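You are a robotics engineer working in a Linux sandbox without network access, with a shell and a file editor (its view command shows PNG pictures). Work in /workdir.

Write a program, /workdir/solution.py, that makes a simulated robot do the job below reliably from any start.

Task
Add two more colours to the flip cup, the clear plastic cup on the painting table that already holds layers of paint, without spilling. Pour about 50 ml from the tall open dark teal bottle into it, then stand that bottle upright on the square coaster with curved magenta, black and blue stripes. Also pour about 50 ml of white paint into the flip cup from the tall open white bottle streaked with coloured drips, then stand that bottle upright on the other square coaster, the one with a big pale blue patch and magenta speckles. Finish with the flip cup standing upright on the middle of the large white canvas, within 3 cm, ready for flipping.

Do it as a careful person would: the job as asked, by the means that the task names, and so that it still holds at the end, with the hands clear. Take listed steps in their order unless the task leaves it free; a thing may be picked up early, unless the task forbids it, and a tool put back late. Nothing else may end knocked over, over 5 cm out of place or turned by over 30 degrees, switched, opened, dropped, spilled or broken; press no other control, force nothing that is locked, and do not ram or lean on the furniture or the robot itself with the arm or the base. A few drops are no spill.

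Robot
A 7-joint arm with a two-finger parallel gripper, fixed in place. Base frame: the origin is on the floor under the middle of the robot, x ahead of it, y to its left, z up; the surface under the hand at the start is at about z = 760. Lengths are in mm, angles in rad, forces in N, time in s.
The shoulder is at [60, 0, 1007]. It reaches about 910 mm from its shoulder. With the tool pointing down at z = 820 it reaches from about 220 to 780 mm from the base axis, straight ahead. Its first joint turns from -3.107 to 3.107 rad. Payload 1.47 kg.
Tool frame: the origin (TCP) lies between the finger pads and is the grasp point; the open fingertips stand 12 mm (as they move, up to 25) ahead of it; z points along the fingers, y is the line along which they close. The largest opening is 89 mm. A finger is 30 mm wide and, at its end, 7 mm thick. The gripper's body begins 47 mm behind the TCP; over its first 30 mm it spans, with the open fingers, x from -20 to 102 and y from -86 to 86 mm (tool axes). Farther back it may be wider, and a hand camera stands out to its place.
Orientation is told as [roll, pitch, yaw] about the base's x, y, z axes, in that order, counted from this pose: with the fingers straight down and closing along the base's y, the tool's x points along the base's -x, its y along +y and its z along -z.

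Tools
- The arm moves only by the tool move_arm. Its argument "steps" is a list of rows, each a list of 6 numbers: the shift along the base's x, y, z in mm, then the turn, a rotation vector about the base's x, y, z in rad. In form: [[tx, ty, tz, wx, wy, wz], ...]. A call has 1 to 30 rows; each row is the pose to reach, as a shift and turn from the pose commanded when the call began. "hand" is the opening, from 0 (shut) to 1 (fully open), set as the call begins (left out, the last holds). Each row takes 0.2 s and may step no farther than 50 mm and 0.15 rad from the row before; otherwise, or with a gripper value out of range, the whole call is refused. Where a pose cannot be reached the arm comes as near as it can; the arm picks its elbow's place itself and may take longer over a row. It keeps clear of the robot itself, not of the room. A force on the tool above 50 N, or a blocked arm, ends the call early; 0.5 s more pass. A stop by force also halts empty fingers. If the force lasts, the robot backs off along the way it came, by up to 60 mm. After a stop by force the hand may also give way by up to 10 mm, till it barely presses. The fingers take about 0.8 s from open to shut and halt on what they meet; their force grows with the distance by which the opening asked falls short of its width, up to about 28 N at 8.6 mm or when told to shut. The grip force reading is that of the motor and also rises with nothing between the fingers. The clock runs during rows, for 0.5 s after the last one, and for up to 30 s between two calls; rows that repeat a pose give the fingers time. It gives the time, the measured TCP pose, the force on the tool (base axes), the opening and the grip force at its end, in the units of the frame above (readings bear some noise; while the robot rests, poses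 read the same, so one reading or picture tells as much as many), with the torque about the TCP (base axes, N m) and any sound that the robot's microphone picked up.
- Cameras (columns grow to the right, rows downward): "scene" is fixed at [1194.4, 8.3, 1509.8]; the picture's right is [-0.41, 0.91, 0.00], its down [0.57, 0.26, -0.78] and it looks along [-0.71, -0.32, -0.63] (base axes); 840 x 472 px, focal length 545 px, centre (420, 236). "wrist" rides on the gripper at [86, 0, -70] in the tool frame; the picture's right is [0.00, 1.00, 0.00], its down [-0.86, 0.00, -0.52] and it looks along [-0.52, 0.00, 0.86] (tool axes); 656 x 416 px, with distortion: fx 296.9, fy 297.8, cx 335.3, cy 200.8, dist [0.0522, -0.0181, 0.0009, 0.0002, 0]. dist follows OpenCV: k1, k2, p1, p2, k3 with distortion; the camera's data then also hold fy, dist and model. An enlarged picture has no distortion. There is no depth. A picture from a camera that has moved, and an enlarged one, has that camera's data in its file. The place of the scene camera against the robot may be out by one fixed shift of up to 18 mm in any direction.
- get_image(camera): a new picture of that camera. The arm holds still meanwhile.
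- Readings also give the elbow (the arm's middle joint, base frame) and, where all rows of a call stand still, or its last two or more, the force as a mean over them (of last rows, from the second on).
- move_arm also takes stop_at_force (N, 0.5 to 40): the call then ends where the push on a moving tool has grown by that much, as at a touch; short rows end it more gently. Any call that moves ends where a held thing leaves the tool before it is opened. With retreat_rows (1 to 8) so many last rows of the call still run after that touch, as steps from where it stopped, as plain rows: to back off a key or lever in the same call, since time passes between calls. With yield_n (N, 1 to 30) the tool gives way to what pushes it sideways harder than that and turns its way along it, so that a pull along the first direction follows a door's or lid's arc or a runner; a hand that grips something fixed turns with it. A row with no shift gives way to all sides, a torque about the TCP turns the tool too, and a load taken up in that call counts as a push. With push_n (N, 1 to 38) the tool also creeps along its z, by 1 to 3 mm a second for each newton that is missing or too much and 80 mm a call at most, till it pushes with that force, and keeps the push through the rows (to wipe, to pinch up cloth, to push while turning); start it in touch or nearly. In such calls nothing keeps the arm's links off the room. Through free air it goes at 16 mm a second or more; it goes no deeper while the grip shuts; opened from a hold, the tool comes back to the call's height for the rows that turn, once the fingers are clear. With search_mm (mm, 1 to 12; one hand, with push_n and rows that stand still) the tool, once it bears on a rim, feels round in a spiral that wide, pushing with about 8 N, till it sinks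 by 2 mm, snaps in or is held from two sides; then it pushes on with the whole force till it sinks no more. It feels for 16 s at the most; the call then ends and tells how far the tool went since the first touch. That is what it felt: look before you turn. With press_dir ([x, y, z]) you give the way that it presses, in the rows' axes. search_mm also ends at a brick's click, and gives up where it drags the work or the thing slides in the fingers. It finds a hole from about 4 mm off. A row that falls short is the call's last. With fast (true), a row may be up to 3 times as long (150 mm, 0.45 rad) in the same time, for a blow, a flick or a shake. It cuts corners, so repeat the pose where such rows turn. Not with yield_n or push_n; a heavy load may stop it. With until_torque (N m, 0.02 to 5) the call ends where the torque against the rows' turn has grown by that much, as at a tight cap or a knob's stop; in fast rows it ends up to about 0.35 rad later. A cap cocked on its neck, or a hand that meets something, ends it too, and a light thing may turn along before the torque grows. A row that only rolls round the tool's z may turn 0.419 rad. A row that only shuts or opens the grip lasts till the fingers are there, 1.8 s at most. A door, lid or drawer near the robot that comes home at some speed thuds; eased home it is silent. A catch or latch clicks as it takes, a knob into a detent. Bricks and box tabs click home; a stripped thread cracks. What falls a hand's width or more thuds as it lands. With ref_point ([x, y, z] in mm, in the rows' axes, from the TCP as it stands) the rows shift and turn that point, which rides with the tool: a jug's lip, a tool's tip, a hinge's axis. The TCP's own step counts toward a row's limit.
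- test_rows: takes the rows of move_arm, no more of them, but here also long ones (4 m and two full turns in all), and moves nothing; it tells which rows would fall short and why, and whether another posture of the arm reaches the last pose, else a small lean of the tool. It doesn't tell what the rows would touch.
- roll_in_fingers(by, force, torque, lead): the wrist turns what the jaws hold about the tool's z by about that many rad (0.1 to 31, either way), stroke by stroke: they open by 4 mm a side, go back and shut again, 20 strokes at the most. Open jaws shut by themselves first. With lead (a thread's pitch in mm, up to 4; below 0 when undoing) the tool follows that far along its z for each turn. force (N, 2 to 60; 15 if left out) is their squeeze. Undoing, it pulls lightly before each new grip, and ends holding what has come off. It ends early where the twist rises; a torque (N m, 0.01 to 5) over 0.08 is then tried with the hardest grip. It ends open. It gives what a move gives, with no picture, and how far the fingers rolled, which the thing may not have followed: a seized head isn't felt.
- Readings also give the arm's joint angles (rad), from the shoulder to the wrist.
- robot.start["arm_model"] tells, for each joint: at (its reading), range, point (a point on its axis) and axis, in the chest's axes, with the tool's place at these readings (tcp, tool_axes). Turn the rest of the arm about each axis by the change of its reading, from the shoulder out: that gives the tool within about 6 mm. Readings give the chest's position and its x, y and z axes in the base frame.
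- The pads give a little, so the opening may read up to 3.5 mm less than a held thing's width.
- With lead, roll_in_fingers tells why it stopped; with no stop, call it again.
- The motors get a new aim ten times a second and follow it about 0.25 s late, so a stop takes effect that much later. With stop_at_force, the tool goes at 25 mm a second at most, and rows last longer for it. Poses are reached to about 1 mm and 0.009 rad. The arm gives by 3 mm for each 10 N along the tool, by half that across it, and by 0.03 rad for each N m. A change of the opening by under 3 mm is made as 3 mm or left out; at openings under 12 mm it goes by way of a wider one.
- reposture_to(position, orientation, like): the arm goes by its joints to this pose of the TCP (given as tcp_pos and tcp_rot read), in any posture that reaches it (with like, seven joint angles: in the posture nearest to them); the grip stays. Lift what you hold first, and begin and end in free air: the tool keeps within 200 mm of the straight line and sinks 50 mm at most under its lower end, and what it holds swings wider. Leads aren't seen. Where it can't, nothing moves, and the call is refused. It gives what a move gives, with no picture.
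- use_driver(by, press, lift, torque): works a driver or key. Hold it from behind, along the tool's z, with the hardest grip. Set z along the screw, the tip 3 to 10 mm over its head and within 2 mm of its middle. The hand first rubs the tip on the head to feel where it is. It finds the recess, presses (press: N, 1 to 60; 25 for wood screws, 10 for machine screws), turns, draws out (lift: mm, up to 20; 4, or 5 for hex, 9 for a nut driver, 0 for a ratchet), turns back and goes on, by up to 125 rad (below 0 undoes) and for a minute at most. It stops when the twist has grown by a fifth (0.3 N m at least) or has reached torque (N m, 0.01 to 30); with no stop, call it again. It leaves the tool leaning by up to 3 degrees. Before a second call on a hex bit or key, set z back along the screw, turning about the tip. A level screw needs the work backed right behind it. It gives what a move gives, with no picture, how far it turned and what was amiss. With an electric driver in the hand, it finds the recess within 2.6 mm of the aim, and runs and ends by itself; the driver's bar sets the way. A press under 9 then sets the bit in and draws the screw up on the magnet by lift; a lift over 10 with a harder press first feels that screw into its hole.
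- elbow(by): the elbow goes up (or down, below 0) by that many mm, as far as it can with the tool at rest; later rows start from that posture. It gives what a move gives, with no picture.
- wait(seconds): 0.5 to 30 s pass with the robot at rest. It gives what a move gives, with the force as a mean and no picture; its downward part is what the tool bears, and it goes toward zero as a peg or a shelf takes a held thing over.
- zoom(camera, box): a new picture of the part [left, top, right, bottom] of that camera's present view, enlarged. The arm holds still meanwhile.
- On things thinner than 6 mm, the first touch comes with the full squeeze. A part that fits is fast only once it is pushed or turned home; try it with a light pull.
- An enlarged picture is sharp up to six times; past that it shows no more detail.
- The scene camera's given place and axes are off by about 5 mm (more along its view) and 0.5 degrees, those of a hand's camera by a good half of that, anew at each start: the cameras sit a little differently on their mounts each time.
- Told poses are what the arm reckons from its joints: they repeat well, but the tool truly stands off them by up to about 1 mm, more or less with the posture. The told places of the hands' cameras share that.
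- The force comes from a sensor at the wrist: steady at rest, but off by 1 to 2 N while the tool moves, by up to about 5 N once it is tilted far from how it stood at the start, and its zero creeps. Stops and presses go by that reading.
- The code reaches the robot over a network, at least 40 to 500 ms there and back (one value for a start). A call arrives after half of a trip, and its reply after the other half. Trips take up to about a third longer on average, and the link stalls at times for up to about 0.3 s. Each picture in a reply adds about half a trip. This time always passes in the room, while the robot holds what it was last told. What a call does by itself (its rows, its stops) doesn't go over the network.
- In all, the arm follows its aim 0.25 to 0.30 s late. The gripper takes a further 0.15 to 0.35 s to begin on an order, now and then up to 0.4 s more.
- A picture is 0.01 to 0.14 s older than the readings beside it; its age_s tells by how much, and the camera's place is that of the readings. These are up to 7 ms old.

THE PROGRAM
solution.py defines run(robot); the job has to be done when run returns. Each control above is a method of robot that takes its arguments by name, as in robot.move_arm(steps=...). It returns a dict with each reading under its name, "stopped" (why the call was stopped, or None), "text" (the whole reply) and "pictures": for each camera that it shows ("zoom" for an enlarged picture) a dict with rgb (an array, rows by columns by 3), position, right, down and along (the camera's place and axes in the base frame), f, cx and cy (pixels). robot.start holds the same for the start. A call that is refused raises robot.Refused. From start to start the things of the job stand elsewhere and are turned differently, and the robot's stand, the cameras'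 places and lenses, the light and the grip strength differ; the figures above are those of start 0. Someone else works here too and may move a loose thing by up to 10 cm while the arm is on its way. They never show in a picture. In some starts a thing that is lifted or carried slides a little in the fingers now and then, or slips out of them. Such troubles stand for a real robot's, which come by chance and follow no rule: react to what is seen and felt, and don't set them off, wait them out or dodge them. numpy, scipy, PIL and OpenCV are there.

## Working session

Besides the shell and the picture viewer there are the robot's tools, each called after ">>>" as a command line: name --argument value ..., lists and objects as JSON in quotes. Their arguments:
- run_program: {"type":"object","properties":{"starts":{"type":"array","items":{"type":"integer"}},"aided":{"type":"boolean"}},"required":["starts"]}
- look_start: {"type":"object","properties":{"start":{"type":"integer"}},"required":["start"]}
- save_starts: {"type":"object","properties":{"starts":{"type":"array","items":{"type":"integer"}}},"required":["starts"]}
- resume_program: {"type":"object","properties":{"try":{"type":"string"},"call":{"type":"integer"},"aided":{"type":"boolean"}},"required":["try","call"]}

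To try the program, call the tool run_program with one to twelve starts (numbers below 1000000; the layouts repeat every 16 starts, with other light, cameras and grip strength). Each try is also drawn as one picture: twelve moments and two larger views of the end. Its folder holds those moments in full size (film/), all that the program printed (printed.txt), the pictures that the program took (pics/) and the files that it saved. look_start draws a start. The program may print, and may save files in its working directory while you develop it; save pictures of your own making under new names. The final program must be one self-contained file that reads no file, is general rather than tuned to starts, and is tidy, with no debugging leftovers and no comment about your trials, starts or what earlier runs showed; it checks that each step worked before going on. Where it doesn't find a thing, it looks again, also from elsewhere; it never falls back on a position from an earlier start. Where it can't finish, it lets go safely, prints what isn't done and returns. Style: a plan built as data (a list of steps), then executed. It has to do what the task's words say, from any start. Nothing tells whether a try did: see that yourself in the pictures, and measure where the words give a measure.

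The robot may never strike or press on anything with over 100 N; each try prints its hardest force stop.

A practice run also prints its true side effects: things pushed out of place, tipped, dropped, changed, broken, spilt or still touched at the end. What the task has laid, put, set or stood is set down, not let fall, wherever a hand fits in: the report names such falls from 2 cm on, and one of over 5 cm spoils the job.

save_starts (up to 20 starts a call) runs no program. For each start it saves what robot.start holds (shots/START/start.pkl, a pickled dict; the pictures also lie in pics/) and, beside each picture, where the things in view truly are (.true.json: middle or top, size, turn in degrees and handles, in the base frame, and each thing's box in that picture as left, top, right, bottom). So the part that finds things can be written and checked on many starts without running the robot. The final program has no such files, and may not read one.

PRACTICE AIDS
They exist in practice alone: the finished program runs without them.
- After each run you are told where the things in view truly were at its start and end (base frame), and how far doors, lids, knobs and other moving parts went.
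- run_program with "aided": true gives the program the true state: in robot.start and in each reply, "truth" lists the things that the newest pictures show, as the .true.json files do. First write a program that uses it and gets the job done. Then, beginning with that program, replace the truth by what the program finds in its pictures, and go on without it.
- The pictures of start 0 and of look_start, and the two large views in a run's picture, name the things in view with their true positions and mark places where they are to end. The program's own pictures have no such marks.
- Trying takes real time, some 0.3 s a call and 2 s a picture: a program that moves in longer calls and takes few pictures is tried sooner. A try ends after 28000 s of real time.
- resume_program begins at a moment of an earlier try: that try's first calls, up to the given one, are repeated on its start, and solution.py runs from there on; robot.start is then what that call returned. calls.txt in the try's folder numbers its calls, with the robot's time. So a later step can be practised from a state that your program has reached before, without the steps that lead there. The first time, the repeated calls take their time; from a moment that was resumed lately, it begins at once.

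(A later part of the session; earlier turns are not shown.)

>>> run_program --starts '[48,49,50,51,52,53,54,55]' --aided true

```text
start 48: the program ran to its end; ended at 1184 s after 618 calls; force stops 0; side effects: none; picture: runs/013_start48/film.png
truly, at the start (base frame, mm): teal paint bottle middle [264.0, -143.0, 882.0], turned 3.0 degrees; flip cup middle [513.0, -279.0, 822.0], turned -119.0 degrees; magenta and black coaster middle [502.0, -83.0, 763.0], turned -144.0 degrees; white paint bottle middle [279.0, -281.0, 882.0], turned 90.0 degrees; pale blue and magenta coaster middle [795.0, -289.0, 763.0], turned -163.0 degrees; large canvas face top [450.0, -600.0, 839.0], turned 90.0 degrees; magenta paint bottle cap middle [260.0, 0.0, 925.0], turned 90.0 degrees; black paint bottle cap middle [255.0, 85.0, 925.0], turned 90.0 degrees; magenta paint bottle middle [260.0, 0.0, 845.0], turned 90.0 degrees; black paint bottle middle [255.0, 85.0, 845.0], turned 90.0 degrees; torch gas knob middle [241.0, 200.0, 909.0], turned to 0.0 degrees (shut 0.0, open 120.0); teal paint bottle cap middle [347.0, -180.0, 770.0], turned 90.0 degrees; kitchen scale middle [440.0, 105.0, 769.0], turned 90.0 degrees; white paint bottle cap middle [376.0, -260.0, 778.0], turned 45.0 degrees; butane torch middle [267.0, 200.0, 831.0], turned 90.0 degrees; kitchen scale tare button middle [526.0, 160.0, 779.0], slid to -0.0 (shut 0.0, open 2.0)
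truly, at the end (base frame, mm): teal paint bottle middle [501.0, -83.0, 889.0], turned 71.0 degrees; flip cup middle [513.0, -279.0, 822.0], turned -119.0 degrees; magenta and black coaster middle [502.0, -83.0, 763.0], turned -144.0 degrees; white paint bottle middle [925.0, 11.0, 882.0], turned 52.0 degrees; pale blue and magenta coaster middle [795.0, -289.0, 763.0], turned -163.0 degrees; large canvas face top [450.0, -600.0, 839.0], turned 90.0 degrees
truly, parts that move: torch gas knob turns from 0 (shut) to 120 (open) degrees: 0 at the start, 0 to 0 on the way, 0 at the end; kitchen scale tare button slides from 0 (shut) to 2 (open) mm: -0 at the start, -0 to -0 on the way, -0 at the end; torch igniter slides from 0 (shut) to 6 (open) mm: -0 at the start, -0 to -0 on the way, -0 at the end; pouring medium pump slides from 0 (shut) to 13 (open) mm: -0 at the start, -0 to -0 on the way, -0 at the end; turntable platter turns from 0 (shut) to 360 (open) degrees: 0 at the start, 0 to 0 on the way, 0 at the end
failed: stand white bottle -> speckled coaster: the white bottle stands 112 mm off the middle of the speckled coaster
failed: stand white bottle -> speckled coaster: the white bottle stands 119 mm off the middle of the speckled coaster
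failed: stand white bottle -> speckled coaster: the white bottle stands 98 mm off the middle of the speckled coaster
failed: stand white bottle -> speckled coaster: the white bottle stands 103 mm off the middle of the speckled coaster
failed: pick white bottle: no clear way was found for the white bottle
not done: survey; make room; pick white bottle; stand white bottle -> speckled coaster; pick flip cup; stand flip cup -> canvas; inspect teal bottle -> striped coaster; inspect white bottle -> speckled coaster; inspect flip cup -> canvas
poured {'teal ': 53, 'white': 49} clock 1153.2

start 49: the program ran to its end; ended at 1011 s after 578 calls; force stops 0; side effects: none; picture: runs/013_start49/film.png
truly, at the start (base frame, mm): teal paint bottle middle [149.0, 298.0, 882.0], turned -78.0 degrees; flip cup middle [280.0, 626.0, 822.0], turned 161.0 degrees; magenta and black coaster middle [138.0, 577.0, 763.0], turned -152.0 degrees; white paint bottle middle [331.0, 329.0, 882.0], turned -180.0 degrees; pale blue and magenta coaster middle [188.0, 804.0, 763.0], turned -172.0 degrees; large canvas face top [650.0, 500.0, 839.0], turned 180.0 degrees; magenta paint bottle cap middle [50.0, 310.0, 925.0], turned 180.0 degrees; plastic riser middle [418.0, 342.0, 791.0], turned 180.0 degrees; white paint bottle cap middle [311.0, 425.0, 778.0], turned 135.0 degrees
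truly, at the end (base frame, mm): teal paint bottle middle [139.0, 577.0, 889.0], turned -141.0 degrees; flip cup middle [646.0, 498.0, 901.0], turned 138.0 degrees; magenta and black coaster middle [138.0, 577.0, 763.0], turned -152.0 degrees; white paint bottle middle [187.0, 805.0, 889.0], turned 175.0 degrees; pale blue and magenta coaster middle [188.0, 804.0, 763.0], turned -172.0 degrees
truly, parts that move: torch gas knob turns from 0 (shut) to 120 (open) degrees: 0 at the start, 0 to 0 on the way, 0 at the end; torch igniter slides from 0 (shut) to 6 (open) mm: -0 at the start, -0 to -0 on the way, -0 at the end; pouring medium pump slides from 0 (shut) to 13 (open) mm: -0 at the start, -0 to -0 on the way, -0 at the end; turntable platter turns from 0 (shut) to 360 (open) degrees: 0 at the start, 0 to 0 on the way, 0 at the end; kitchen scale tare button slides from 0 (shut) to 2 (open) mm: -0 at the start, -0 to -0 on the way, -0 at the end
failed: inspect white bottle -> speckled coaster: the white bottle stands 106 mm off the middle of the speckled coaster
failed: pick white bottle: no clear way was found for the white bottle
failed: pick white bottle: no clear way was found for the white bottle
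failed: pick white bottle: no clear way was found for the white bottle
failed: pick white bottle: no clear way was found for the white bottle
not done: survey; make room; pick white bottle; stand white bottle -> speckled coaster; inspect white bottle -> speckled coaster; inspect flip cup -> canvas
poured {'teal ': 44, 'white': 46} clock 979.2

start 50: the program ran to its end; ended at 330 s after 161 calls; force stops 0; side effects: none; picture: runs/013_start50/film.png
truly, at the start (base frame, mm): teal paint bottle middle [184.0, 309.0, 882.0], turned 180.0 degrees; flip cup middle [262.0, 554.0, 822.0], turned -36.0 degrees; magenta and black coaster middle [86.0, 530.0, 763.0], turned 6.0 degrees; white paint bottle middle [282.0, 329.0, 882.0], turned 180.0 degrees; pale blue and magenta coaster middle [153.0, 829.0, 763.0], turned -143.0 degrees; large canvas face top [600.0, 500.0, 839.0], turned 180.0 degrees; plastic riser middle [368.0, 342.0, 791.0], turned 180.0 degrees; white paint bottle cap middle [261.0, 425.0, 778.0], turned 135.0 degrees; magenta paint bottle cap middle [0.0, 310.0, 925.0], turned 180.0 degrees; teal paint bottle cap middle [181.0, 396.0, 770.0], turned 180.0 degrees; large canvas middle [600.0, 500.0, 830.0], turned 180.0 degrees
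truly, at the end (base frame, mm): teal paint bottle middle [82.0, 530.0, 889.0], turned 50.0 degrees; flip cup middle [262.0, 554.0, 822.0], turned -36.0 degrees; magenta and black coaster middle [86.0, 530.0, 763.0], turned 6.0 degrees; white paint bottle middle [282.0, 329.0, 882.0], turned 180.0 degrees; pale blue and magenta coaster middle [153.0, 829.0, 763.0], turned -143.0 degrees; large canvas face top [600.0, 500.0, 839.0], turned 180.0 degrees; white paint bottle cap middle [261.0, 425.0, 778.0], turned 135.0 degrees; magenta paint bottle cap middle [0.0, 310.0, 925.0], turned 180.0 degrees; teal paint bottle cap middle [181.0, 396.0, 770.0], turned 180.0 degrees; grey paint bottle cap middle [396.0, 771.0, 978.0], turned 180.0 degrees; plastic riser middle [395.0, 661.0, 791.0], turned 180.0 degrees; magenta paint bottle middle [0.0, 310.0, 845.0], turned 180.0 degrees; plastic riser middle [368.0, 342.0, 791.0], turned 180.0 degrees; black paint bottle cap middle [-85.0, 305.0, 925.0], turned 180.0 degrees; grey paint bottle middle [396.0, 771.0, 861.0], turned 180.0 degrees; purple coated stir stick middle [0.0, 700.0, 761.0], turned -94.0 degrees
truly, parts that move: torch gas knob turns from 0 (shut) to 120 (open) degrees: 0 at the start, 0 to 0 on the way, 0 at the end; torch igniter slides from 0 (shut) to 6 (open) mm: -0 at the start, -0 to -0 on the way, -0 at the end; pouring medium pump slides from 0 (shut) to 13 (open) mm: -0 at the start, -0 to -0 on the way, -0 at the end; kitchen scale tare button slides from 0 (shut) to 2 (open) mm: -0 at the start, -0 to -0 on the way, -0 at the end; turntable platter turns from 0 (shut) to 360 (open) degrees: 0 at the start, 0 to 0 on the way, 0 at the end
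failed: pick white bottle: no clear way was found
could not let go and get clear: no clear way was found
not done: survey; make room; pick white bottle; pour 50 ml from white bottle -> flip cup; stand white bottle -> speckled coaster; pick flip cup; stand flip cup -> canvas; inspect teal bottle -> striped coaster; inspect white bottle -> speckled coaster; inspect flip cup -> canvas
poured {'teal ': 47, 'white': 0} clock 328.6

start 51: the program ran to its end; ended at 1074 s after 654 calls; force stops 0; side effects: none; picture: runs/013_start51/film.png
truly, at the start (base frame, mm): teal paint bottle middle [5.0, 392.0, 882.0], turned -91.0 degrees; flip cup middle [236.0, 541.0, 822.0], turned -71.0 degrees; magenta and black coaster middle [39.0, 589.0, 763.0], turned 100.0 degrees; white paint bottle middle [232.0, 329.0, 882.0], turned 180.0 degrees; pale blue and magenta coaster middle [202.0, 692.0, 763.0], turned -62.0 degrees; large canvas face top [550.0, 500.0, 839.0], turned 180.0 degrees; plastic riser middle [318.0, 342.0, 791.0], turned 180.0 degrees; large canvas middle [550.0, 500.0, 830.0], turned 180.0 degrees
truly, at the end (base frame, mm): teal paint bottle middle [38.0, 591.0, 889.0], turned -155.0 degrees; flip cup middle [236.0, 541.0, 822.0], turned -71.0 degrees; magenta and black coaster middle [39.0, 589.0, 763.0], turned 100.0 degrees; white paint bottle middle [199.0, 693.0, 889.0], turned 159.0 degrees; pale blue and magenta coaster middle [202.0, 692.0, 763.0], turned -62.0 degrees; large canvas face top [550.0, 500.0, 839.0], turned 180.0 degrees; grey paint bottle cap middle [346.0, 771.0, 978.0], turned 180.0 degrees; grey paint bottle middle [346.0, 771.0, 861.0], turned 180.0 degrees; plastic riser middle [345.0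, 661.0, 791.0], turned 180.0 degrees
truly, parts that move: torch gas knob turns from 0 (shut) to 120 (open) degrees: 0 at the start, 0 to 0 on the way, 0 at the end; torch igniter slides from 0 (shut) to 6 (open) mm: -0 at the start, -0 to -0 on the way, -0 at the end; kitchen scale tare button slides from 0 (shut) to 2 (open) mm: -0 at the start, -0 to -0 on the way, -0 at the end
failed: stand teal bottle -> striped coaster: the teal bottle stands 17 mm off the middle of the striped coaster
failed: pour 50 ml from white bottle -> flip cup: the arm did not get there: stopped in row 6: the held thing left the tool; the commanded pose is now the measured one
failed: stand white bottle -> speckled coaster: the white bottle stands 110 mm off the middle of the speckled coaster
failed: stand white bottle -> speckled coaster: the white bottle stands 105 mm off the middle of the speckled coaster
failed: stand white bottle -> speckled coaster: the white bottle stands 105 mm off the middle of the speckled coaster
not done: survey; make room; pick white bottle; stand white bottle -> speckled coaster; pick flip cup; stand flip cup -> canvas; inspect teal bottle -> striped coaster; inspect white bottle -> speckled coaster; inspect flip cup -> canvas
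poured {'teal ': 48, 'white': 51} clock 1073.6

start 52: the program ran to its end; ended at 974 s after 454 calls; force stops 0; side effects: none; picture: runs/013_start52/film.png
truly, at the start (base frame, mm): teal paint bottle middle [164.0, 283.0, 882.0], turned -76.0 degrees; flip cup middle [145.0, 621.0, 822.0], turned 161.0 degrees; magenta and black coaster middle [117.0, 463.0, 763.0], turned 157.0 degrees; white paint bottle middle [332.0, 329.0, 882.0], turned 180.0 degrees; pale blue and magenta coaster middle [311.0, 689.0, 763.0], turned -70.0 degrees; large canvas face top [650.0, 500.0, 839.0], turned 180.0 degrees; black paint bottle cap middle [-35.0, 305.0, 925.0], turned 180.0 degrees; magenta paint bottle cap middle [50.0, 310.0, 925.0], turned 180.0 degrees; torch gas knob middle [-150.0, 291.0, 909.0], turned to 0.0 degrees (shut 0.0, open 120.0); pouring medium pump middle [-350.0, 361.0, 1004.0], slid to -0.0 (shut 0.0, open 13.0); torch igniter middle [-150.0, 265.0, 883.0], slid to -0.0 (shut 0.0, open 6.0); black paint bottle middle [-35.0, 305.0, 845.0], turned 180.0 degrees; butane torch middle [-150.0, 317.0, 831.0], turned 180.0 degrees; magenta paint bottle middle [50.0, 310.0, 845.0], turned 180.0 degrees; mixing cup middle [-215.0, 455.0, 808.0], turned 180.0 degrees; kitchen scale middle [-55.0, 490.0, 769.0], turned 180.0 degrees
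truly, at the end (base frame, mm): teal paint bottle middle [116.0, 462.0, 889.0], turned -28.0 degrees; flip cup middle [644.0, 503.0, 901.0], turned 134.0 degrees; magenta and black coaster middle [117.0, 463.0, 763.0], turned 157.0 degrees; white paint bottle middle [312.0, 687.0, 889.0], turned -179.0 degrees; pale blue and magenta coaster middle [311.0, 689.0, 763.0], turned -70.0 degrees; large canvas middle [650.0, 500.0, 830.0], turned 180.0 degrees; plastic riser middle [418.0, 342.0, 791.0], turned 180.0 degrees
truly, parts that move: torch gas knob turns from 0 (shut) to 120 (open) degrees: 0 at the start, 0 to 0 on the way, 0 at the end; pouring medium pump slides from 0 (shut) to 13 (open) mm: -0 at the start, -0 to -0 on the way, -0 at the end; torch igniter slides from 0 (shut) to 6 (open) mm: -0 at the start, -0 to -0 on the way, -0 at the end; kitchen scale tare button slides from 0 (shut) to 2 (open) mm: -0 at the start, -0 to -0 on the way, -0 at the end; turntable platter turns from 0 (shut) to 360 (open) degrees: 0 at the start, 0 to 0 on the way, 0 at the end
failed: inspect white bottle -> speckled coaster: the white bottle stands 78 mm off the middle of the speckled coaster
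poured {'teal ': 51, 'white': 57} clock 968.3

start 53: the program ran to its end; ended at 1179 s after 649 calls; force stops 0; side effects: none; picture: runs/013_start53/film.png
truly, at the start (base frame, mm): teal paint bottle middle [184.0, 309.0, 882.0], turned 180.0 degrees; flip cup middle [78.0, 541.0, 822.0], turned -74.0 degrees; magenta and black coaster middle [61.0, 414.0, 763.0], turned -80.0 degrees; white paint bottle middle [282.0, 329.0, 882.0], turned 180.0 degrees; pale blue and magenta coaster middle [103.0, 816.0, 763.0], turned -79.0 degrees; large canvas face top [600.0, 500.0, 839.0], turned 180.0 degrees; plastic riser middle [368.0, 342.0, 791.0], turned 180.0 degrees
truly, at the end (base frame, mm): teal paint bottle middle [64.0, 415.0, 889.0], turned -172.0 degrees; flip cup middle [11.0, 676.0, 824.0], turned -99.0 degrees; magenta and black coaster middle [61.0, 414.0, 763.0], turned -80.0 degrees; white paint bottle middle [106.0, 813.0, 889.0], turned 147.0 degrees; pale blue and magenta coaster middle [103.0, 816.0, 763.0], turned -79.0 degrees; large canvas face top [600.0, 500.0, 839.0], turned 180.0 degrees
truly, parts that move: torch gas knob turns from 0 (shut) to 120 (open) degrees: 0 at the start, 0 to 0 on the way, 0 at the end; torch igniter slides from 0 (shut) to 6 (open) mm: -0 at the start, -0 to -0 on the way, -0 at the end; pouring medium pump slides from 0 (shut) to 13 (open) mm: -0 at the start, -0 to -0 on the way, -0 at the end; kitchen scale tare button slides from 0 (shut) to 2 (open) mm: -0 at the start, -0 to -0 on the way, -0 at the end; turntable platter turns from 0 (shut) to 360 (open) degrees: 0 at the start, 0 to 0 on the way, 0 at the end
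failed: pick teal bottle: the arm found no way: it found no way there; nothing moved
failed: stand teal bottle -> striped coaster: the teal bottle stands 107 mm off the middle of the striped coaster
failed: stand white bottle -> speckled coaster: the white bottle stands 107 mm off the middle of the speckled coaster
failed: pick white bottle: no clear way was found for the white bottle
failed: pick white bottle: no clear way was found for the white bottle
not done: survey; make room; pick white bottle; stand white bottle -> speckled coaster; pick flip cup; stand flip cup -> canvas; inspect teal bottle -> striped coaster; inspect white bottle -> speckled coaster; inspect flip cup -> canvas
poured {'teal ': 47, 'white': 50} clock 1155.3

start 54: the program ran to its end; ended at 1083 s after 523 calls; force stops 0; side effects: none; picture: runs/013_start54/film.png
truly, at the start (base frame, mm): teal paint bottle middle [96.0, 297.0, 882.0], turned -24.0 degrees; flip cup middle [214.0, 530.0, 822.0], turned 35.0 degrees; magenta and black coaster middle [60.0, 488.0, 763.0], turned -168.0 degrees; white paint bottle middle [281.0, 329.0, 882.0], turned -180.0 degrees; pale blue and magenta coaster middle [79.0, 694.0, 763.0], turned 72.0 degrees; large canvas face top [600.0, 500.0, 839.0], turned 180.0 degrees; magenta paint bottle cap middle [0.0, 310.0, 925.0], turned 180.0 degrees; black paint bottle cap middle [-85.0, 305.0, 925.0], turned 180.0 degrees; magenta paint bottle middle [0.0, 310.0, 845.0], turned -180.0 degrees; black paint bottle middle [-85.0, 305.0, 845.0], turned -180.0 degrees; teal paint bottle cap middle [180.0, 396.0, 770.0], turned 180.0 degrees; white paint bottle cap middle [261.0, 425.0, 778.0], turned 135.0 degrees; torch gas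 knob middle [-200.0, 291.0, 909.0], turned to 0.0 degrees (shut 0.0, open 120.0); kitchen scale middle [-105.0, 490.0, 769.0], turned 180.0 degrees; torch igniter middle [-200.0, 265.0, 883.0], slid to -0.0 (shut 0.0, open 6.0)
truly, at the end (base frame, mm): teal paint bottle middle [59.0, 488.0, 889.0], turned -74.0 degrees; flip cup middle [214.0, 530.0, 822.0], turned 35.0 degrees; magenta and black coaster middle [60.0, 488.0, 763.0], turned -168.0 degrees; white paint bottle middle [82.0, 691.0, 889.0], turned -172.0 degrees; pale blue and magenta coaster middle [79.0, 694.0, 763.0], turned 72.0 degrees; large canvas face top [600.0, 500.0, 839.0], turned 180.0 degrees
truly, parts that move: torch gas knob turns from 0 (shut) to 120 (open) degrees: 0 at the start, 0 to 0 on the way, 0 at the end; torch igniter slides from 0 (shut) to 6 (open) mm: -0 at the start, -0 to -0 on the way, -0 at the end; pouring medium pump slides from 0 (shut) to 13 (open) mm: -0 at the start, -0 to -0 on the way, -0 at the end; turntable platter turns from 0 (shut) to 360 (open) degrees: 0 at the start, 0 to 0 on the way, 0 at the end; kitchen scale tare button slides from 0 (shut) to 2 (open) mm: -0 at the start, -0 to -0 on the way, -0 at the end
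failed: stand white bottle -> speckled coaster: the white bottle stands 133 mm off the middle of the speckled coaster
failed: stand white bottle -> speckled coaster: the white bottle stands 124 mm off the middle of the speckled coaster
failed: pick white bottle: no clear way was found for the white bottle
failed: pick white bottle: no clear way was found for the white bottle
failed: pick white bottle: no clear way was found for the white bottle
not done: survey; make room; pick white bottle; stand white bottle -> speckled coaster; pick flip cup; stand flip cup -> canvas; inspect teal bottle -> striped coaster; inspect white bottle -> speckled coaster; inspect flip cup -> canvas
poured {'teal ': 51, 'white': 51} clock 1048.9

start 55: the program ran to its end; ended at 593 s after 331 calls; force stops 0; side effects: none; picture: runs/013_start55/film.png
truly, at the start (base frame, mm): teal paint bottle middle [91.0, 314.0, 882.0], turned -15.0 degrees; flip cup middle [291.0, 531.0, 822.0], turned 21.0 degrees; magenta and black coaster middle [80.0, 500.0, 763.0], turned 180.0 degrees; white paint bottle middle [282.0, 329.0, 882.0], turned 180.0 degrees; pale blue and magenta coaster middle [136.0, 667.0, 763.0], turned 35.0 degrees; large canvas face top [600.0, 500.0, 839.0], turned 180.0 degrees; magenta paint bottle cap middle [0.0, 310.0, 925.0], turned 180.0 degrees; black paint bottle cap middle [-85.0, 305.0, 925.0], turned 180.0 degrees; magenta paint bottle middle [0.0, 310.0, 845.0], turned 180.0 degrees; torch gas knob middle [-200.0, 291.0, 909.0], turned to 0.0 degrees (shut 0.0, open 120.0); black paint bottle middle [-85.0, 305.0, 845.0], turned 180.0 degrees; kitchen scale middle [-105.0, 490.0, 769.0], turned 180.0 degrees; butane torch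 middle [-200.0, 317.0, 831.0], turned 180.0 degrees; teal paint bottle cap middle [181.0, 396.0, 770.0], turned 180.0 degrees; mixing cup middle [-265.0, 455.0, 808.0], turned 180.0 degrees; white paint bottle cap middle [261.0, 425.0, 778.0], turned 135.0 degrees
truly, at the end (base frame, mm): teal paint bottle middle [66.0, 500.0, 889.0], turned -68.0 degrees; flip cup middle [598.0, 499.0, 901.0], turned 17.0 degrees; magenta and black coaster middle [80.0, 500.0, 763.0], turned 180.0 degrees; white paint bottle middle [141.0, 666.0, 889.0], turned -163.0 degrees; pale blue and magenta coaster middle [136.0, 667.0, 763.0], turned 35.0 degrees; large canvas face top [600.0, 500.0, 839.0], turned 180.0 degrees; large canvas middle [600.0, 500.0, 830.0], turned 180.0 degrees; plastic riser middle [368.0, 342.0, 791.0], turned 180.0 degrees
truly, parts that move: torch gas knob turns from 0 (shut) to 120 (open) degrees: 0 at the start, 0 to 0 on the way, 0 at the end; torch igniter slides from 0 (shut) to 6 (open) mm: -0 at the start, -0 to -0 on the way, -0 at the end; kitchen scale tare button slides from 0 (shut) to 2 (open) mm: -0 at the start, -0 to -0 on the way, -0 at the end
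poured {'teal ': 48, 'white': 49} clock 590.2
```

```bash
cd /workdir; for s in 48 49 50 51 52 53 54 55; do echo == $s; grep -E 'follow' runs/013_start$s/log.txt | sed -E 's/ +/ /g; s/^ //; s/follow //; s/\[[-0-9. ]+\] err/e/; s/ [0-9]+s / /' | awk '{print}' | head -24 | cut -c1-110; done
```

```text
== 48
274.5 p053 stripe e [-1.3 0.2] 0.96 [0. 0. 0.] 0.96 [0. 0. 0.]
286.7 p055 stripe e [-1.3 0.2] 0.91 [0. 0. 0.] 0.91 [0. 0. 0.]
292.2 p057 stripe e [-1.3 0.2] 0.88 [ 1. -3. -0.04] 0.88 [ 1. -3. -0.04]
308.5 p060 stripe e [-1.3 0.2] 0.40 [-1. -1. 0.] 0.53 [-111. -4. -0.08]
489.2 p085 speckl e [-1.6 0.4] 0.47 [1. 0. 0.02] 0.51 [114. -89. -0.28]
505.5 p087 speckl e [-1.6 0.4] 0.25 [6. 4. 0.08] 0.48 [112. -95. -0.28]
510.2 p089 speckl e [-1.6 0.4] 0.21 [0. 2. 0.06] 0.49 [112. -95. -0.28]
527.7 p092 speckl e [ 43.4 102.4] 0.19 [ 6. 6. -0.02] 0.75 [ 45. 102. -0.32]
666.5 p128 speckl e [ 43.4 102.4] 0.30 [2. 6. 0.04] 0.52 [-52. -31. -0.64]
677.6 p130 speckl e [ 43.4 102.4] 0.22 [-6. 6. 0.08] 0.41 [ 119. -124. -0.56]
683.0 p132 speckl e [ 43.4 102.4] 0.25 [-6. 6. 0.08] 0.41 [-26. 2. 0.3]
699.8 p135 speckl e [ 90.4 211.4] 0.20 [-2. -1. -0.06] 0.76 [ 47. 109. -0.04]
849.2 p171 speckl e [ 90.4 211.4] 0.04 [-5. -5. 0.08] 0.41 [-99. 31. 0.56]
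862.1 p173 speckl e [ 90.4 211.4] 0.15 [ 0. 5. -0.08] 0.42 [25. 96. 0.22]
868.0 p175 speckl e [ 90.4 211.4] 0.16 [-3. 5. -0.08] 0.45 [22. 94. 0.18]
886.0 p178 speckl e [131.4 299.4] 0.26 [ 6. -6. -0.08] 0.79 [41. 88. 0.18]
1034.9 p214 speckl e [131.4 299.4] 0.24 [-6. 6. 0.08] 0.54 [-61. 101. 0.3]
1046.9 p216 speckl e [131.4 299.4] 0.00 [-6. -6. -0.08] 0.57 [-61. 99. 0.3]
1053.6 p218 speckl e [131.4 299.4] 0.01 [-6. 2. 0.08] 0.53 [-63. 103. 0.2]
1071.0 p221 speckl e [182.4 390.4] 0.27 [ 6. -6. 0.04] 0.72 [51. 91. 0.08]
== 49
134.7 p037 clear [335. 540. 760.] 0.00 [-6. -6. -0.08] 0.00 [-124. -124. -0.68]
140.8 p039 clear [335. 540. 760.] 0.00 [-6. -6. -0.08] 0.00 [-124. -124. -0.68]
142.8 p041 clear [335. 540. 760.] 0.00 [-6. -6. -0.08] 0.00 [-124. -124. -0.68]
156.7 p044 clear [335. 540. 760.] 0.00 [-6. -6. -0.08] 0.00 [-124. -124. -0.68]
306.1 p065 stripe e [-1.7 0. ] 0.93 [1. 0. 0.] 0.93 [1. 0. 0.]
317.9 p067 stripe e [-1.7 0. ] 0.50 [-2. 3. 0.02] 0.51 [17. 44. 0.52]
321.9 p069 stripe e [-1.7 0. ] 0.47 [0. 1. 0.02] 0.50 [19. 46. 0.52]
337.3 p072 stripe e [-1.7 0. ] 0.18 [-1. -3. 0.08] 0.34 [ 5. -118. -0.5]
497.9 p097 speckl e [-0.2 -1. ] 0.97 [1. 0. 0.] 0.97 [1. 0. 0.]
510.9 p099 speckl e [-0.2 -1. ] 0.61 [-1. 1. 0.] 0.61 [-1. 1. 0.]
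515.5 p101 speckl e [-0.2 -1. ] 0.61 [-2. 0. 0.02] 0.61 [-2. 0. 0.02]
531.5 p104 speckl e [-0.2 -1. ] 0.50 [ 3. 2. -0.08] 0.51 [-13. -16. 0.42]
584.2 p117 canvas e [-5.2 -0.5] 0.80 [-2. 4. 0.] 0.80 [-2. 4. 0.]
593.2 p119 canvas e [-5.2 -0.5] 0.72 [-2. 0. 0.] 0.72 [-2. 0. 0.]
597.1 p121 canvas e [-5.2 -0.5] 0.70 [2. 2. 0.] 0.70 [2. 2. 0.]
611.7 p124 canvas e [-5.2 -0.5] 0.70 [ 2. 0. -0.02] 0.70 [ 2. 0. -0.02]
623.7 p127 stripe e [-1.7 0. ] 0.23 [-3. 1. 0.08] 0.36 [ 5. -116. -0.38]
632.5 p130 speckl e [-39.2 105. ] 0.43 [ 1. -4. 0.] 0.70 [-39. 106. -0.28]
== 50
283.2 p049 stripe e [-2.4 -0.7] 0.94 [ 0. -1. 0.] 0.94 [ 0. -1. 0.]
307.0 p051 stripe e [-2.4 -0.7] 0.85 [1. 3. 0.06] 0.85 [1. 3. 0.06]
312.1 p053 stripe e [-2.4 -0.7] 0.76 [-2. 2. -0.02] 0.76 [-2. 2. -0.02]
328.6 p056 stripe e [-2.4 -0.7] 0.33 [ 6. -2. 0.08] 0.42 [28. 91. 0.]
== 51
275.3 p053 stripe e [-3. 2.] 0.93 [0. 0. 0.] 0.93 [0. 0. 0.]
287.4 p055 stripe e [-3. 2.] 0.78 [-1. 2. -0.02] 0.78 [-1. 2. -0.02]
292.6 p057 stripe e [-3. 2.] 0.67 [-1. 1. -0.02] 0.67 [-1. 1. -0.02]
307.6 p060 stripe e [-3. 2.] 0.04 [3. 0. 0.] 0.41 [-67. 39. -0.3]
435.5 p096 stripe e [-3. 2.] 0.43 [ 1. 3. -0.02] 0.48 [ 7. 24. 0.52]
445.6 p098 stripe e [-3. 2.] 0.83 [-1. 1. -0.02] 0.83 [-1. 1. -0.02]
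450.0 p100 stripe e [-3. 2.] 0.76 [0. 3. 0.] 0.76 [0. 3. 0.]
465.8 p103 stripe e [-3. 2.] 0.23 [2. 6. 0.06] 0.45 [-47. 32. 0.04]
736.6 p160 speckl e [-2. 1.7] 0.98 [0. 1. 0.] 0.98 [0. 1. 0.]
747.9 p162 speckl e [-2. 1.7] 0.98 [0. 1. 0.] 0.98 [0. 1. 0.]
752.9 p164 speckl e [-2. 1.7] 0.84 [-3. 0. -0.04] 0.84 [-3. 0. -0.04]
768.1 p167 speckl e [-76. 84.7] 0.57 [1. 5. 0.04] 0.84 [-74. 83. -0.24]
886.0 p203 speckl e [-7. 1.7] 0.00 [-6. -6. -0.08] 0.73 [ 69. -83. 0.2]
895.4 p205 speckl e [-7. 1.7] 0.98 [5. 1. 0.04] 0.98 [5. 1. 0.04]
901.5 p207 speckl e [-7. 1.7] 0.77 [2. 1. 0.06] 0.77 [2. 1. 0.06]
917.4 p210 speckl e [-76. 82.7] 0.58 [5. 5. 0.08] 0.83 [-69. 81. -0.24]
1037.2 p246 speckl e [-5. 1.7] 0.00 [-6. -6. -0.08] 0.69 [ 71. -81. 0.22]
1046.4 p248 speckl e [-5. 1.7] 0.98 [3. 1. 0.06] 0.98 [3. 1. 0.06]
1051.5 p250 speckl e [-5. 1.7] 0.80 [1. 1. 0.06] 0.80 [1. 1. 0.06]
1066.6 p253 speckl e [-77. 79.7] 0.57 [4. 5. 0.08] 0.83 [-72. 78. -0.14]
== 52
160.6 p037 clear [ 56. 695. 760.] 0.00 [-6. -6. -0.08] 0.00 [-124. -124. -0.68]
169.6 p039 clear [ 56. 695. 760.] 0.00 [-6. -6. -0.08] 0.00 [-124. -124. -0.68]
173.1 p041 clear [ 56. 695. 760.] 0.00 [-6. -6. -0.08] 0.00 [-124. -124. -0.68]
190.4 p044 clear [ 56. 695. 760.] 0.00 [-6. -6. -0.08] 0.00 [-124. -124. -0.68]
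378.3 p069 stripe e [-1.4 -1.7] 0.91 [-1. 0. 0.] 0.91 [-1. 0. 0.]
391.4 p071 stripe e [-1.4 -1.7] 0.64 [-1. -1. 0.02] 0.64 [-1. -1. 0.02]
397.5 p073 stripe e [-1.4 -1.7] 0.53 [-1. -1. 0.02] 0.53 [-1. -1. 0.02]
416.6 p076 stripe e [-1.4 -1.7] 0.16 [-1. -2. 0.02] 0.36 [ 44. 122. 0.2]
576.3 p097 speckl e [-0.1 0. ] 0.99 [0. 0. 0.02] 0.99 [0. 0. 0.02]
589.1 p099 speckl e [-0.1 0. ] 0.37 [ 0. -4. 0.06] 0.38 [13. -8. -0.56]
594.7 p101 speckl e [-0.1 0. ] 0.21 [-2. -5. 0.08] 0.30 [-71. -25. -0.46]
613.5 p104 speckl e [-0.1 0. ] 0.43 [ 2. -2. -0.08] 0.58 [-119. -3. 0.32]
674.7 p117 canvas e [-6.1 1.3] 0.78 [ 6. -5. 0.02] 0.81 [ 8. -4. 0.02]
690.1 p119 canvas e [-6.1 1.3] 0.46 [ 6. -2. 0.] 0.47 [ 8. -4. 0.]
696.1 p121 canvas e [-6.1 1.3] 0.63 [ 6. -2. 0.] 0.64 [ 7. -3. 0.]
714.7 p124 canvas e [-6.1 1.3] 0.66 [ 5. -5. 0.02] 0.66 [ 5. -5. 0.02]
731.9 p127 stripe e [-1.4 -1.7] 0.14 [-1. -2. 0.02] 0.33 [104. 27. -0.14]
743.3 p130 speckl e [-61.1 47. ] 0.51 [ 1. 3. -0.08] 0.66 [-61. 47. -0.58]
879.7 p166 speckl e [-61.1 47. ] 0.12 [-4. 6. 0.] 0.57 [ 74. -72. 0.52]
894.9 p168 speckl e [-0.1 -1. ] 0.34 [ 1. -6. -0.08] 0.95 [ 61. -48. 0.58]
894.9 p172 speckl e [-0.1 -1. ] 0.95 [0. 0. 0.02] 0.95 [0. 0. 0.02]
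914.4 p174 speckl e [-0.1 -1. ] 0.82 [ 1. 1. -0.04] 0.82 [ 1. 1. -0.04]
921.0 p176 speckl e [-0.1 -1. ] 0.64 [ 2. -2. -0.02] 0.64 [ 2. -2. -0.02]
940.5 p179 speckl e [-0.1 -1. ] 0.56 [ 2. 2. -0.04] 0.59 [ 5. 4. -0.58]
== 53
225.1 p061 clear [ 10. 675. 760.] 0.00 [-6. -6. -0.08] 0.00 [-124. -124. -0.68]
232.4 p063 clear [ 10. 675. 760.] 0.00 [-6. -6. -0.08] 0.00 [-124. -124. -0.68]
235.5 p065 clear [ 10. 675. 760.] 0.00 [-6. -6. -0.08] 0.00 [-124. -124. -0.68]
250.6 p068 clear [ 10. 675. 760.] 0.00 [-6. -6. -0.08] 0.00 [-124. -124. -0.68]
563.7 p120 stripe e [ 3.9 -1.8] 0.95 [-1. 1. 0.] 0.95 [-1. 1. 0.]
579.1 p122 stripe e [ 3.9 -1.8] 0.93 [-1. 1. 0.] 0.93 [-1. 1. 0.]
583.5 p124 stripe e [ 3.9 -1.8] 0.87 [-1. 1. 0.] 0.87 [-1. 1. 0.]
599.7 p127 stripe e [-47.1 -93.8] 0.20 [ 1. -1. 0.04] 0.75 [-51. -92. -0.52]
729.0 p163 stripe e [ 3.9 -0.8] 0.13 [ 4. 1. -0.08] 0.76 [51. 93. 0.52]
737.7 p165 stripe e [ 3.9 -0.8] 0.90 [-1. 0. -0.02] 0.90 [-1. 0. -0.02]
742.0 p167 stripe e [ 3.9 -0.8] 0.83 [-1. 0. -0.02] 0.83 [-1. 0. -0.02]
757.7 p170 stripe e [ 3.9 -0.8] 0.19 [ 0. -3. 0.04] 0.44 [122. 99. 0.68]
939.9 p198 speckl e [ 0.4 -1. ] 0.95 [0. 2. 0.] 0.95 [0. 2. 0.]
951.3 p200 speckl e [ 0.4 -1. ] 0.70 [ 1. 0. -0.06] 0.73 [ 11. -17. 0.26]
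955.9 p202 speckl e [ 0.4 -1. ] 0.63 [ 4. -6. 0.06] 0.71 [ 16. -20. 0.32]
972.2 p205 speckl e [-45.6 93. ] 0.58 [ 0. 6. -0.06] 0.84 [-46. 94. -0.12]
== 54
285.0 p049 stripe e [-2.4 0.7] 0.80 [0. 0. 0.02] 0.80 [0. 0. 0.02]
299.6 p051 stripe e [-2.4 0.7] 0.78 [0. 0. 0.02] 0.78 [0. 0. 0.02]
305.8 p053 stripe e [-2.4 0.7] 0.34 [ 1. -2. 0.04] 0.41 [ 70. 118. 0.34]
323.9 p056 stripe e [-2.4 0.7] 0.04 [-2. -4. 0.02] 0.46 [ 61. 107. 0.32]
502.1 p081 speckl e [ 0.9 -0.1] 0.96 [ 1. -1. 0.02] 0.96 [ 1. -1. 0.02]
514.9 p083 speckl e [ 0.9 -0.1] 0.93 [ 0. -1. 0.] 0.93 [ 0. -1. 0.]
520.3 p085 speckl e [ 0.9 -0.1] 0.88 [ 2. -2. 0.04] 0.88 [ 2. -2. 0.04]
539.1 p088 speckl e [-112.1 73.9] 0.35 [ 1. -1. 0.02] 0.64 [-113. 74. 0.68]
689.3 p124 speckl e [ 2.9 -3.1] 0.16 [-3. 6. 0.04] 0.83 [115. -77. -0.64]
700.9 p126 speckl e [ 2.9 -3.1] 0.94 [-1. 2. -0.02] 0.94 [-1. 2. -0.02]
706.1 p128 speckl e [ 2.9 -3.1] 0.85 [ 0. 1. -0.02] 0.85 [ 0. 1. -0.02]
724.0 p131 speckl e [ 76.9 -101.1] 0.35 [-4. 2. 0.08] 0.69 [ 74. -98. -0.1]
== 55
264.4 p053 stripe e [-0.4 1.3] 0.92 [-1. 1. 0.] 0.92 [-1. 1. 0.]
275.3 p055 stripe e [-0.4 1.3] 0.85 [0. 3. 0.02] 0.85 [0. 3. 0.02]
280.1 p057 stripe e [-0.4 1.3] 0.68 [-1. 1. 0.] 0.68 [-1. 1. 0.]
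294.8 p060 stripe e [-0.4 1.3] 0.11 [-5. 3. -0.08] 0.41 [40. 94. 0.56]
446.9 p085 speckl e [ 1.3 -0.7] 0.91 [-1. -1. 0.02] 0.91 [-1. -1. 0.02]
458.6 p087 speckl e [ 1.3 -0.7] 0.81 [3. 4. 0.04] 0.81 [3. 4. 0.04]
463.8 p089 speckl e [ 1.3 -0.7] 0.72 [3. 4. 0.02] 0.70 [11. 15. 0.18]
479.0 p092 speckl e [ 1.3 -0.7] 0.76 [-1. 2. 0.] 0.76 [-1. 2. 0.]
531.6 p105 canvas e [-2. -1.] 0.69 [-2. 5. 0.02] 0.70 [-4. 3. 0.]
541.5 p107 canvas e [-2. -1.] 0.72 [0. 0. 0.] 0.72 [0. 0. 0.]
545.8 p109 canvas e [-2. -1.] 0.73 [1. 1. 0.02] 0.73 [1. 1. 0.02]
560.3 p112 canvas e [-2. -1.] 0.77 [-1. 1. 0.] 0.77 [-1. 1. 0.]
572.0 p115 stripe e [-0.4 1.3] 0.12 [-5. 3. -0.08] 0.40 [ 33. 119. 0.4]
580.6 p118 speckl e [ 1.3 -0.7] 0.81 [0. 2. 0.] 0.81 [0. 2. 0.]
590.2 p121 canvas e [-2. -1.] 0.77 [0. 1. 0.] 0.77 [0. 1. 0.]
```

```bash
cd /workdir && for s in 48 49 50 51 52 53 54 55; do echo == $s; grep -E 'LEVEL|DOSE|TRUTH|SOUND|REFUSED|picked|make room \[|not conf|travel' runs/013_start$s/log.txt | grep -v 'riser' | sed -E 's/ +/ /g; s/^ //' | head -22| cut -c1-120; done
```

```text
== 48
8.9 p000 travel off [-2.13 -0.62 0.24 1.92 0.53 1.58 -0.99] [-2.02 -0.6 0.18 1.93 0.48 1.55 -0.95]
19.8 p004 travel off [-1.89 -0.79 0.46 1.91 0.8 1.83 -1.25] [-1.77 -0.76 0.42 1.92 0.75 1.77 -1.2 ]
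72.9 p024 make room [] False
137.4 p032 picked weight 5.27
156.8 p037 LEVEL teal 217.0 score 0.67 cup [ 512.04 -279.16 760. ]
204.0 p039 DOSE teal wanted 50.0 felt 32.5 tilt 1.524 rate 3.9 weight 5.27
211.3 p041 LEVEL teal 248.6 score 0.68 cup [ 511.74 -279.11 760. ]
232.2 p043 DOSE teal wanted 18.4 felt 18.4 tilt 1.533 rate 2.4 weight 5.27
239.5 p045 LEVEL teal 257.6 score 0.66 cup [ 512.24 -279.61 760. ]
259.4 p047 DOSE teal wanted 9.4 felt 9.4 tilt 1.538 rate 2.4 weight 5.27
266.7 p049 LEVEL teal 270.5 score 0.67 cup [ 511.84 -278.81 760. ]
372.4 p068 picked weight 3.99
394.6 p073 LEVEL white 266.8 score 0.69 cup [ 512.94 -278.26 760. ]
448.4 p075 DOSE white wanted 50.0 felt 58.0 tilt 1.684 rate 14.5 weight 3.99
456.2 p077 LEVEL white 308.6 score 0.62 cup [ 512.84 -277.46 760. ]
472.2 p079 DOSE white wanted 8.2 felt 8.2 tilt 1.689 rate 14.5 weight 3.99
479.9 p081 LEVEL white 315.4 score 0.60 cup [ 512.69 -277.91 760. ]
541.6 p092 travel off [-2.25 -0.64 0.3 1.92 0.59 1.63 -1.06] [-2.14 -0.62 0.25 1.93 0.54 1.59 -1.01]
588.4 p108 travel off [ 0.15 0.06 -0.21 1.59 -0.37 0.85 0.6 ] [ 0.25 0.06 -0.32 1.6 -0.36 0.85 0.6 ]
607.3 p116 make room [] False
666.5 p124 picked weight 5.52
714.4 p135 travel off [-2.11 -0.6 0.24 1.91 0.53 1.59 -1.02] [-2. -0.59 0.18 1.92 0.48 1.55 -0.98]
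== 49
43.7 p018 travel off [ 0.52 0.08 0.16 1.57 0.38 0.87 -0.62] [ 0.62 0.08 0.05 1.57 0.39 0.87 -0.62]
53.1 p022 travel off [ 0.16 0.05 -0.24 1.61 0.33 0.81 -0.49] [ 0.3 0.06 -0.39 1.61 0.34 0.82 -0.49]
54.8 p024 make room ['pick flip cup', 'stand flip cup -> clear spot'] [ 56.95 -86.95]
134.7 p033 picked weight 2.33
215.9 p052 picked weight 3.97
235.8 p057 LEVEL teal 213.6 score 0.65 cup [337.17 539.34 760. ]
291.4 p059 DOSE teal wanted 50.0 felt 34.9 tilt 1.594 rate 2.1 weight 3.97
298.4 p061 LEVEL teal 257.6 score 0.62 cup [337.17 539.39 760. ]
379.4 p080 picked weight 4.44
397.9 p085 LEVEL white 256.7 score 0.60 cup [336.82 539.19 760. ]
451.2 p087 DOSE white wanted 50.0 felt 32.8 tilt 1.634 rate 2.1 weight 4.44
458.4 p089 LEVEL white 286.0 score 0.53 cup [336.67 538.89 760. ]
479.3 p091 DOSE white wanted 20.8 felt 20.8 tilt 1.644 rate 4.3 weight 4.44
486.5 p093 LEVEL white 302.2 score 0.50 cup [337.07 539.09 760. ]
584.2 p113 picked weight 3.90
693.0 p152 travel off [-0.44 0.09 0.35 1.56 0.37 0.87 -0.63] [-0.29 0.09 0.2 1.56 0.39 0.88 -0.64]
694.7 p154 make room [] [-309.63 39.91]
779.3 p177 travel off [ 0.31 0.1 0.18 1.54 -0.45 0.9 0.69] [ 0.44 0.09 0.04 1.55 -0.43 0.89 0.68]
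783.3 p179 travel off [-0.06 0.06 -0.02 1.61 0.34 0.82 -0.52] [ 0.09 0.06 -0.18 1.61 0.35 0.82 -0.53]
785.0 p181 make room [] [-309.13 39.91]
870.0 p204 travel off [ 0.15 0.11 0.35 1.54 -0.46 0.89 0.67] [ 0.29 0.11 0.2 1.54 -0.44 0.88 0.66]
874.1 p206 travel off [-0.21 0.08 0.12 1.57 0.39 0.87 -0.62] [-0.09 0.08 -0.02 1.56 0.4 0.87 -0.63]
== 50
46.6 p016 travel off [ 0.5 0.11 0.82 1.56 -0.52 0.91 0.71] [ 0.62 0.1 0.68 1.57 -0.48 0.9 0.68]
51.2 p018 travel off [ 0.13 0.1 0.59 1.56 0.35 0.88 -0.64] [ 0.25 0.1 0.46 1.56 0.38 0.88 -0.65]
64.3 p024 make room [] False
147.1 p032 picked weight 4.37
183.0 p037 LEVEL teal 210.6 score 0.66 cup [262.02 554.06 760. ]
240.3 p039 DOSE teal wanted 50.0 felt 32.5 tilt 1.577 rate 2.6 weight 4.37
247.5 p041 LEVEL teal 247.7 score 0.65 cup [262.27 553.71 760. ]
268.4 p043 DOSE teal wanted 12.9 felt 12.9 tilt 1.584 rate 2.9 weight 4.37
275.5 p045 LEVEL teal 257.2 score 0.64 cup [262.02 553.61 760. ]
== 51
46.4 p016 travel off [ 0.27 0.11 0.82 1.56 -0.53 0.91 0.71] [ 0.38 0.1 0.7 1.57 -0.5 0.9 0.69]
50.7 p018 travel off [-0.1 0.1 0.59 1.56 0.35 0.88 -0.64] [ 0.01 0.1 0.46 1.56 0.37 0.88 -0.66]
62.0 p024 make room [] False
118.6 p032 picked weight 5.40
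142.0 p037 LEVEL teal 220.0 score 0.73 cup [235.86 541.58 760. ]
210.7 p039 DOSE teal wanted 50.0 felt 35.4 tilt 1.598 rate 4.8 weight 5.40
217.8 p041 LEVEL teal 255.4 score 0.72 cup [235.41 541.08 760. ]
234.8 p043 DOSE teal wanted 14.7 felt 14.7 tilt 1.606 rate 4.8 weight 5.40
242.0 p045 LEVEL teal 252.2 score 0.52 cup [236.06 542.08 760. ]
259.1 p047 DOSE teal wanted 17.8 felt 17.8 tilt 1.614 rate 4.8 weight 5.40
266.5 p049 LEVEL teal 267.7 score 0.69 cup [235.01 541.43 760. ]
303.5 p057 TRUTH MOVED teal paint bottle [31.0, 593.0, 892.0] [22.0, 595.0, 889.0] 0
379.6 p084 make room [] False
435.5 p092 picked weight 4.01
503.0 p111 picked weight 1.85
581.8 p138 make room [] False
637.0 p146 picked weight 6.44
655.3 p151 LEVEL white 262.2 score 0.57 cup [236.41 541.08 760. ]
720.6 p153 DOSE white wanted 50.0 felt 51.0 tilt 1.646 rate 10.8 weight 6.44
727.9 p156 LEVEL white nan score 0.13 cup [234.91 542.33 760. ]
833.0 p189 travel off [-0.6 0.08 0.29 1.58 0.37 0.86 -0.62] [-0.45 0.07 0.13 1.58 0.39 0.86 -0.63]
834.8 p191 make room [] False
== 52
75.8 p024 make room ['pick flip cup', 'stand flip cup -> clear spot'] [-88. 74.8]
160.6 p033 picked weight 2.27
184.3 p041 TRUTH MOVED flip cup [58.0, 698.0, 824.0] [62.0, 698.0, 824.0] 3
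253.2 p052 picked weight 4.40
274.9 p057 LEVEL teal 213.6 score 0.73 cup [ 60.61 696.87 760. ]
328.0 p059 DOSE teal wanted 50.0 felt 32.6 tilt 1.560 rate 2.3 weight 4.40
335.7 p061 LEVEL teal 234.4 score 0.65 cup [ 61.56 696.72 760. ]
361.6 p063 DOSE teal wanted 29.2 felt 29.2 tilt 1.575 rate 2.7 weight 4.40
369.3 p065 LEVEL teal 265.0 score 0.71 cup [ 62.16 696.67 760. ]
462.4 p084 picked weight 3.89
484.7 p089 LEVEL white 270.5 score 0.74 cup [ 61.91 696.62 760. ]
559.8 p091 DOSE white wanted 50.0 felt 79.0 tilt 1.705 rate 13.0 weight 3.89
568.0 p093 LEVEL white 327.8 score 0.50 cup [ 62.56 696.72 760. ]
674.7 p113 picked weight 4.45
825.6 p154 make room [] [-585.81 191.35]
879.7 p162 picked weight 3.30
== 53
55.9 p020 travel off [ 0.75 0.08 -0.11 1.57 -0.39 0.87 0.62] [ 0.61 0.08 0.04 1.57 -0.4 0.87 0.63]
136.3 p042 travel off [ 0.97 0.1 0.35 1.55 0.36 0.87 -0.62] [ 0.87 0.11 0.46 1.54 0.34 0.87 -0.61]
150.3 p048 make room ['pick flip cup', 'stand flip cup -> clear spot'] [-68.7 134.45]
225.1 p057 picked weight 2.60
288.9 p071 REFUSED reposture_to it found no way there; nothing moved
355.3 p095 make room [] [-4.75 -1.33]
446.1 p103 picked weight 4.23
475.3 p108 LEVEL teal 218.3 score 0.66 cup [ 11. 675.72 760. ]
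525.7 p110 DOSE teal wanted 50.0 felt 37.6 tilt 1.583 rate 3.8 weight 4.23
532.8 p112 LEVEL teal 255.4 score 0.70 cup [ 11.9 675.47 760. ]
550.3 p114 DOSE teal wanted 12.9 felt 12.9 tilt 1.590 rate 3.8 weight 4.23
557.4 p116 LEVEL teal 265.4 score 0.41 cup [ 11.9 675.47 760. ]
667.9 p149 travel off [-0.26 0.09 0.37 1.56 0.35 0.86 -0.61] [-0.14 0.09 0.24 1.56 0.37 0.86 -0.62]
669.9 p151 make room [] [-5.25 -0.73]
729.0 p159 picked weight 3.38
795.1 p178 picked weight 6.87
816.8 p184 LEVEL white nan score 0.03 cup [ 13.4 675.22 760. ]
894.8 p186 DOSE white wanted 50.0 felt 32.5 tilt 1.627 rate 3.7 weight 6.87
902.1 p189 LEVEL white nan score 0.09 cup [ 13.4 674.72 760. ]
923.9 p191 DOSE white wanted 17.5 felt 17.5 tilt 1.636 rate 3.4 weight 6.87
931.2 p194 LEVEL white nan score 0.04 cup [ 13.15 674.72 760. ]
1047.2 p229 make room [] [-4.25 -1.48]
== 54
55.0 p016 travel off [ 0.68 0.11 0.82 1.56 -0.52 0.91 0.71] [ 0.79 0.1 0.7 1.57 -0.51 0.9 0.7 ]
60.7 p018 travel off [ 0.31 0.11 0.59 1.56 0.35 0.88 -0.64] [ 0.4 0.1 0.48 1.55 0.37 0.89 -0.66]
75.8 p024 make room [] False
154.3 p032 picked weight 4.26
176.7 p037 LEVEL teal 216.6 score 0.66 cup [213.54 529.52 760. ]
222.6 p039 DOSE teal wanted 50.0 felt 40.0 tilt 1.550 rate 5.8 weight 4.26
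230.2 p041 LEVEL teal 223.5 score 0.72 cup [213.39 529.27 760. ]
268.4 p043 DOSE teal wanted 43.1 felt 46.6 tilt 1.588 rate 3.4 weight 4.26
276.1 p045 LEVEL teal 267.3 score 0.74 cup [213.29 529.32 760. ]
373.9 p064 picked weight 3.68
394.9 p069 LEVEL white 274.2 score 0.75 cup [214.04 529.17 760. ]
456.5 p071 DOSE white wanted 50.0 felt 71.8 tilt 1.697 rate 11.9 weight 3.68
464.5 p073 LEVEL white 315.4 score 0.68 cup [213.49 529.17 760. ]
483.9 p075 DOSE white wanted 8.8 felt 8.8 tilt 1.702 rate 11.9 weight 3.68
491.9 p077 LEVEL white 325.3 score 0.63 cup [213.49 529.27 760. ]
611.2 p106 travel off [ 0.05 0.12 0.88 1.58 0.24 0.83 -0.52] [ 0.16 0.11 0.76 1.58 0.27 0.83 -0.53]
625.1 p112 make room [] False
689.3 p120 picked weight 3.15
768.8 p141 travel off [ 2.59 -0.78 -0.46 1.99 -0.35 1.42 0.04] [ 2.49 -0.76 -0.41 2. -0.28 1.39 -0.01]
810.2 p153 travel off [ 0.04 0.09 0.04 1.55 0.44 0.91 -0.71] [ 0.2 0.1 -0.13 1.54 0.46 0.92 -0.72]
812.7 p155 make room [] False
908.6 p176 travel off [ 0.36 0.12 0.53 1.54 0.35 0.88 -0.65] [ 0.46 0.12 0.42 1.53 0.36 0.89 -0.65]
== 55
42.5 p016 travel off [ 0.21 0.11 0.82 1.56 -0.53 0.91 0.71] [ 0.34 0.1 0.68 1.57 -0.5 0.9 0.69]
57.4 p024 make room [] False
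129.9 p032 picked weight 5.22
153.1 p037 LEVEL teal 211.5 score 0.72 cup [290.99 531.13 760. ]
205.0 p039 DOSE teal wanted 50.0 felt 32.5 tilt 1.542 rate 3.1 weight 5.22
212.0 p041 LEVEL teal 238.8 score 0.71 cup [290.99 531.38 760. ]
228.9 p043 DOSE teal wanted 22.7 felt 22.7 tilt 1.553 rate 5.4 weight 5.22
235.8 p045 LEVEL teal 254.0 score 0.72 cup [291.14 531.33 760. ]
250.4 p047 DOSE teal wanted 7.5 felt 7.5 tilt 1.557 rate 5.4 weight 5.22
257.4 p049 LEVEL teal 259.9 score 0.72 cup [291.04 531.43 760. ]
291.0 p057 TRUTH MOVED teal paint bottle [74.0, 501.0, 891.0] [66.0, 500.0, 889.0] 0
335.0 p068 picked weight 4.19
353.5 p073 LEVEL white 260.4 score 0.69 cup [290.94 531.28 760. ]
403.8 p075 DOSE white wanted 50.0 felt 47.0 tilt 1.676 rate 11.8 weight 4.19
411.0 p077 LEVEL white 296.5 score 0.56 cup [290.54 531.23 760. ]
432.6 p079 DOSE white wanted 13.9 felt 13.9 tilt 1.683 rate 11.8 weight 4.19
440.0 p081 LEVEL white 309.1 score 0.43 cup [290.94 531.03 760. ]
531.6 p101 picked weight 3.24
```

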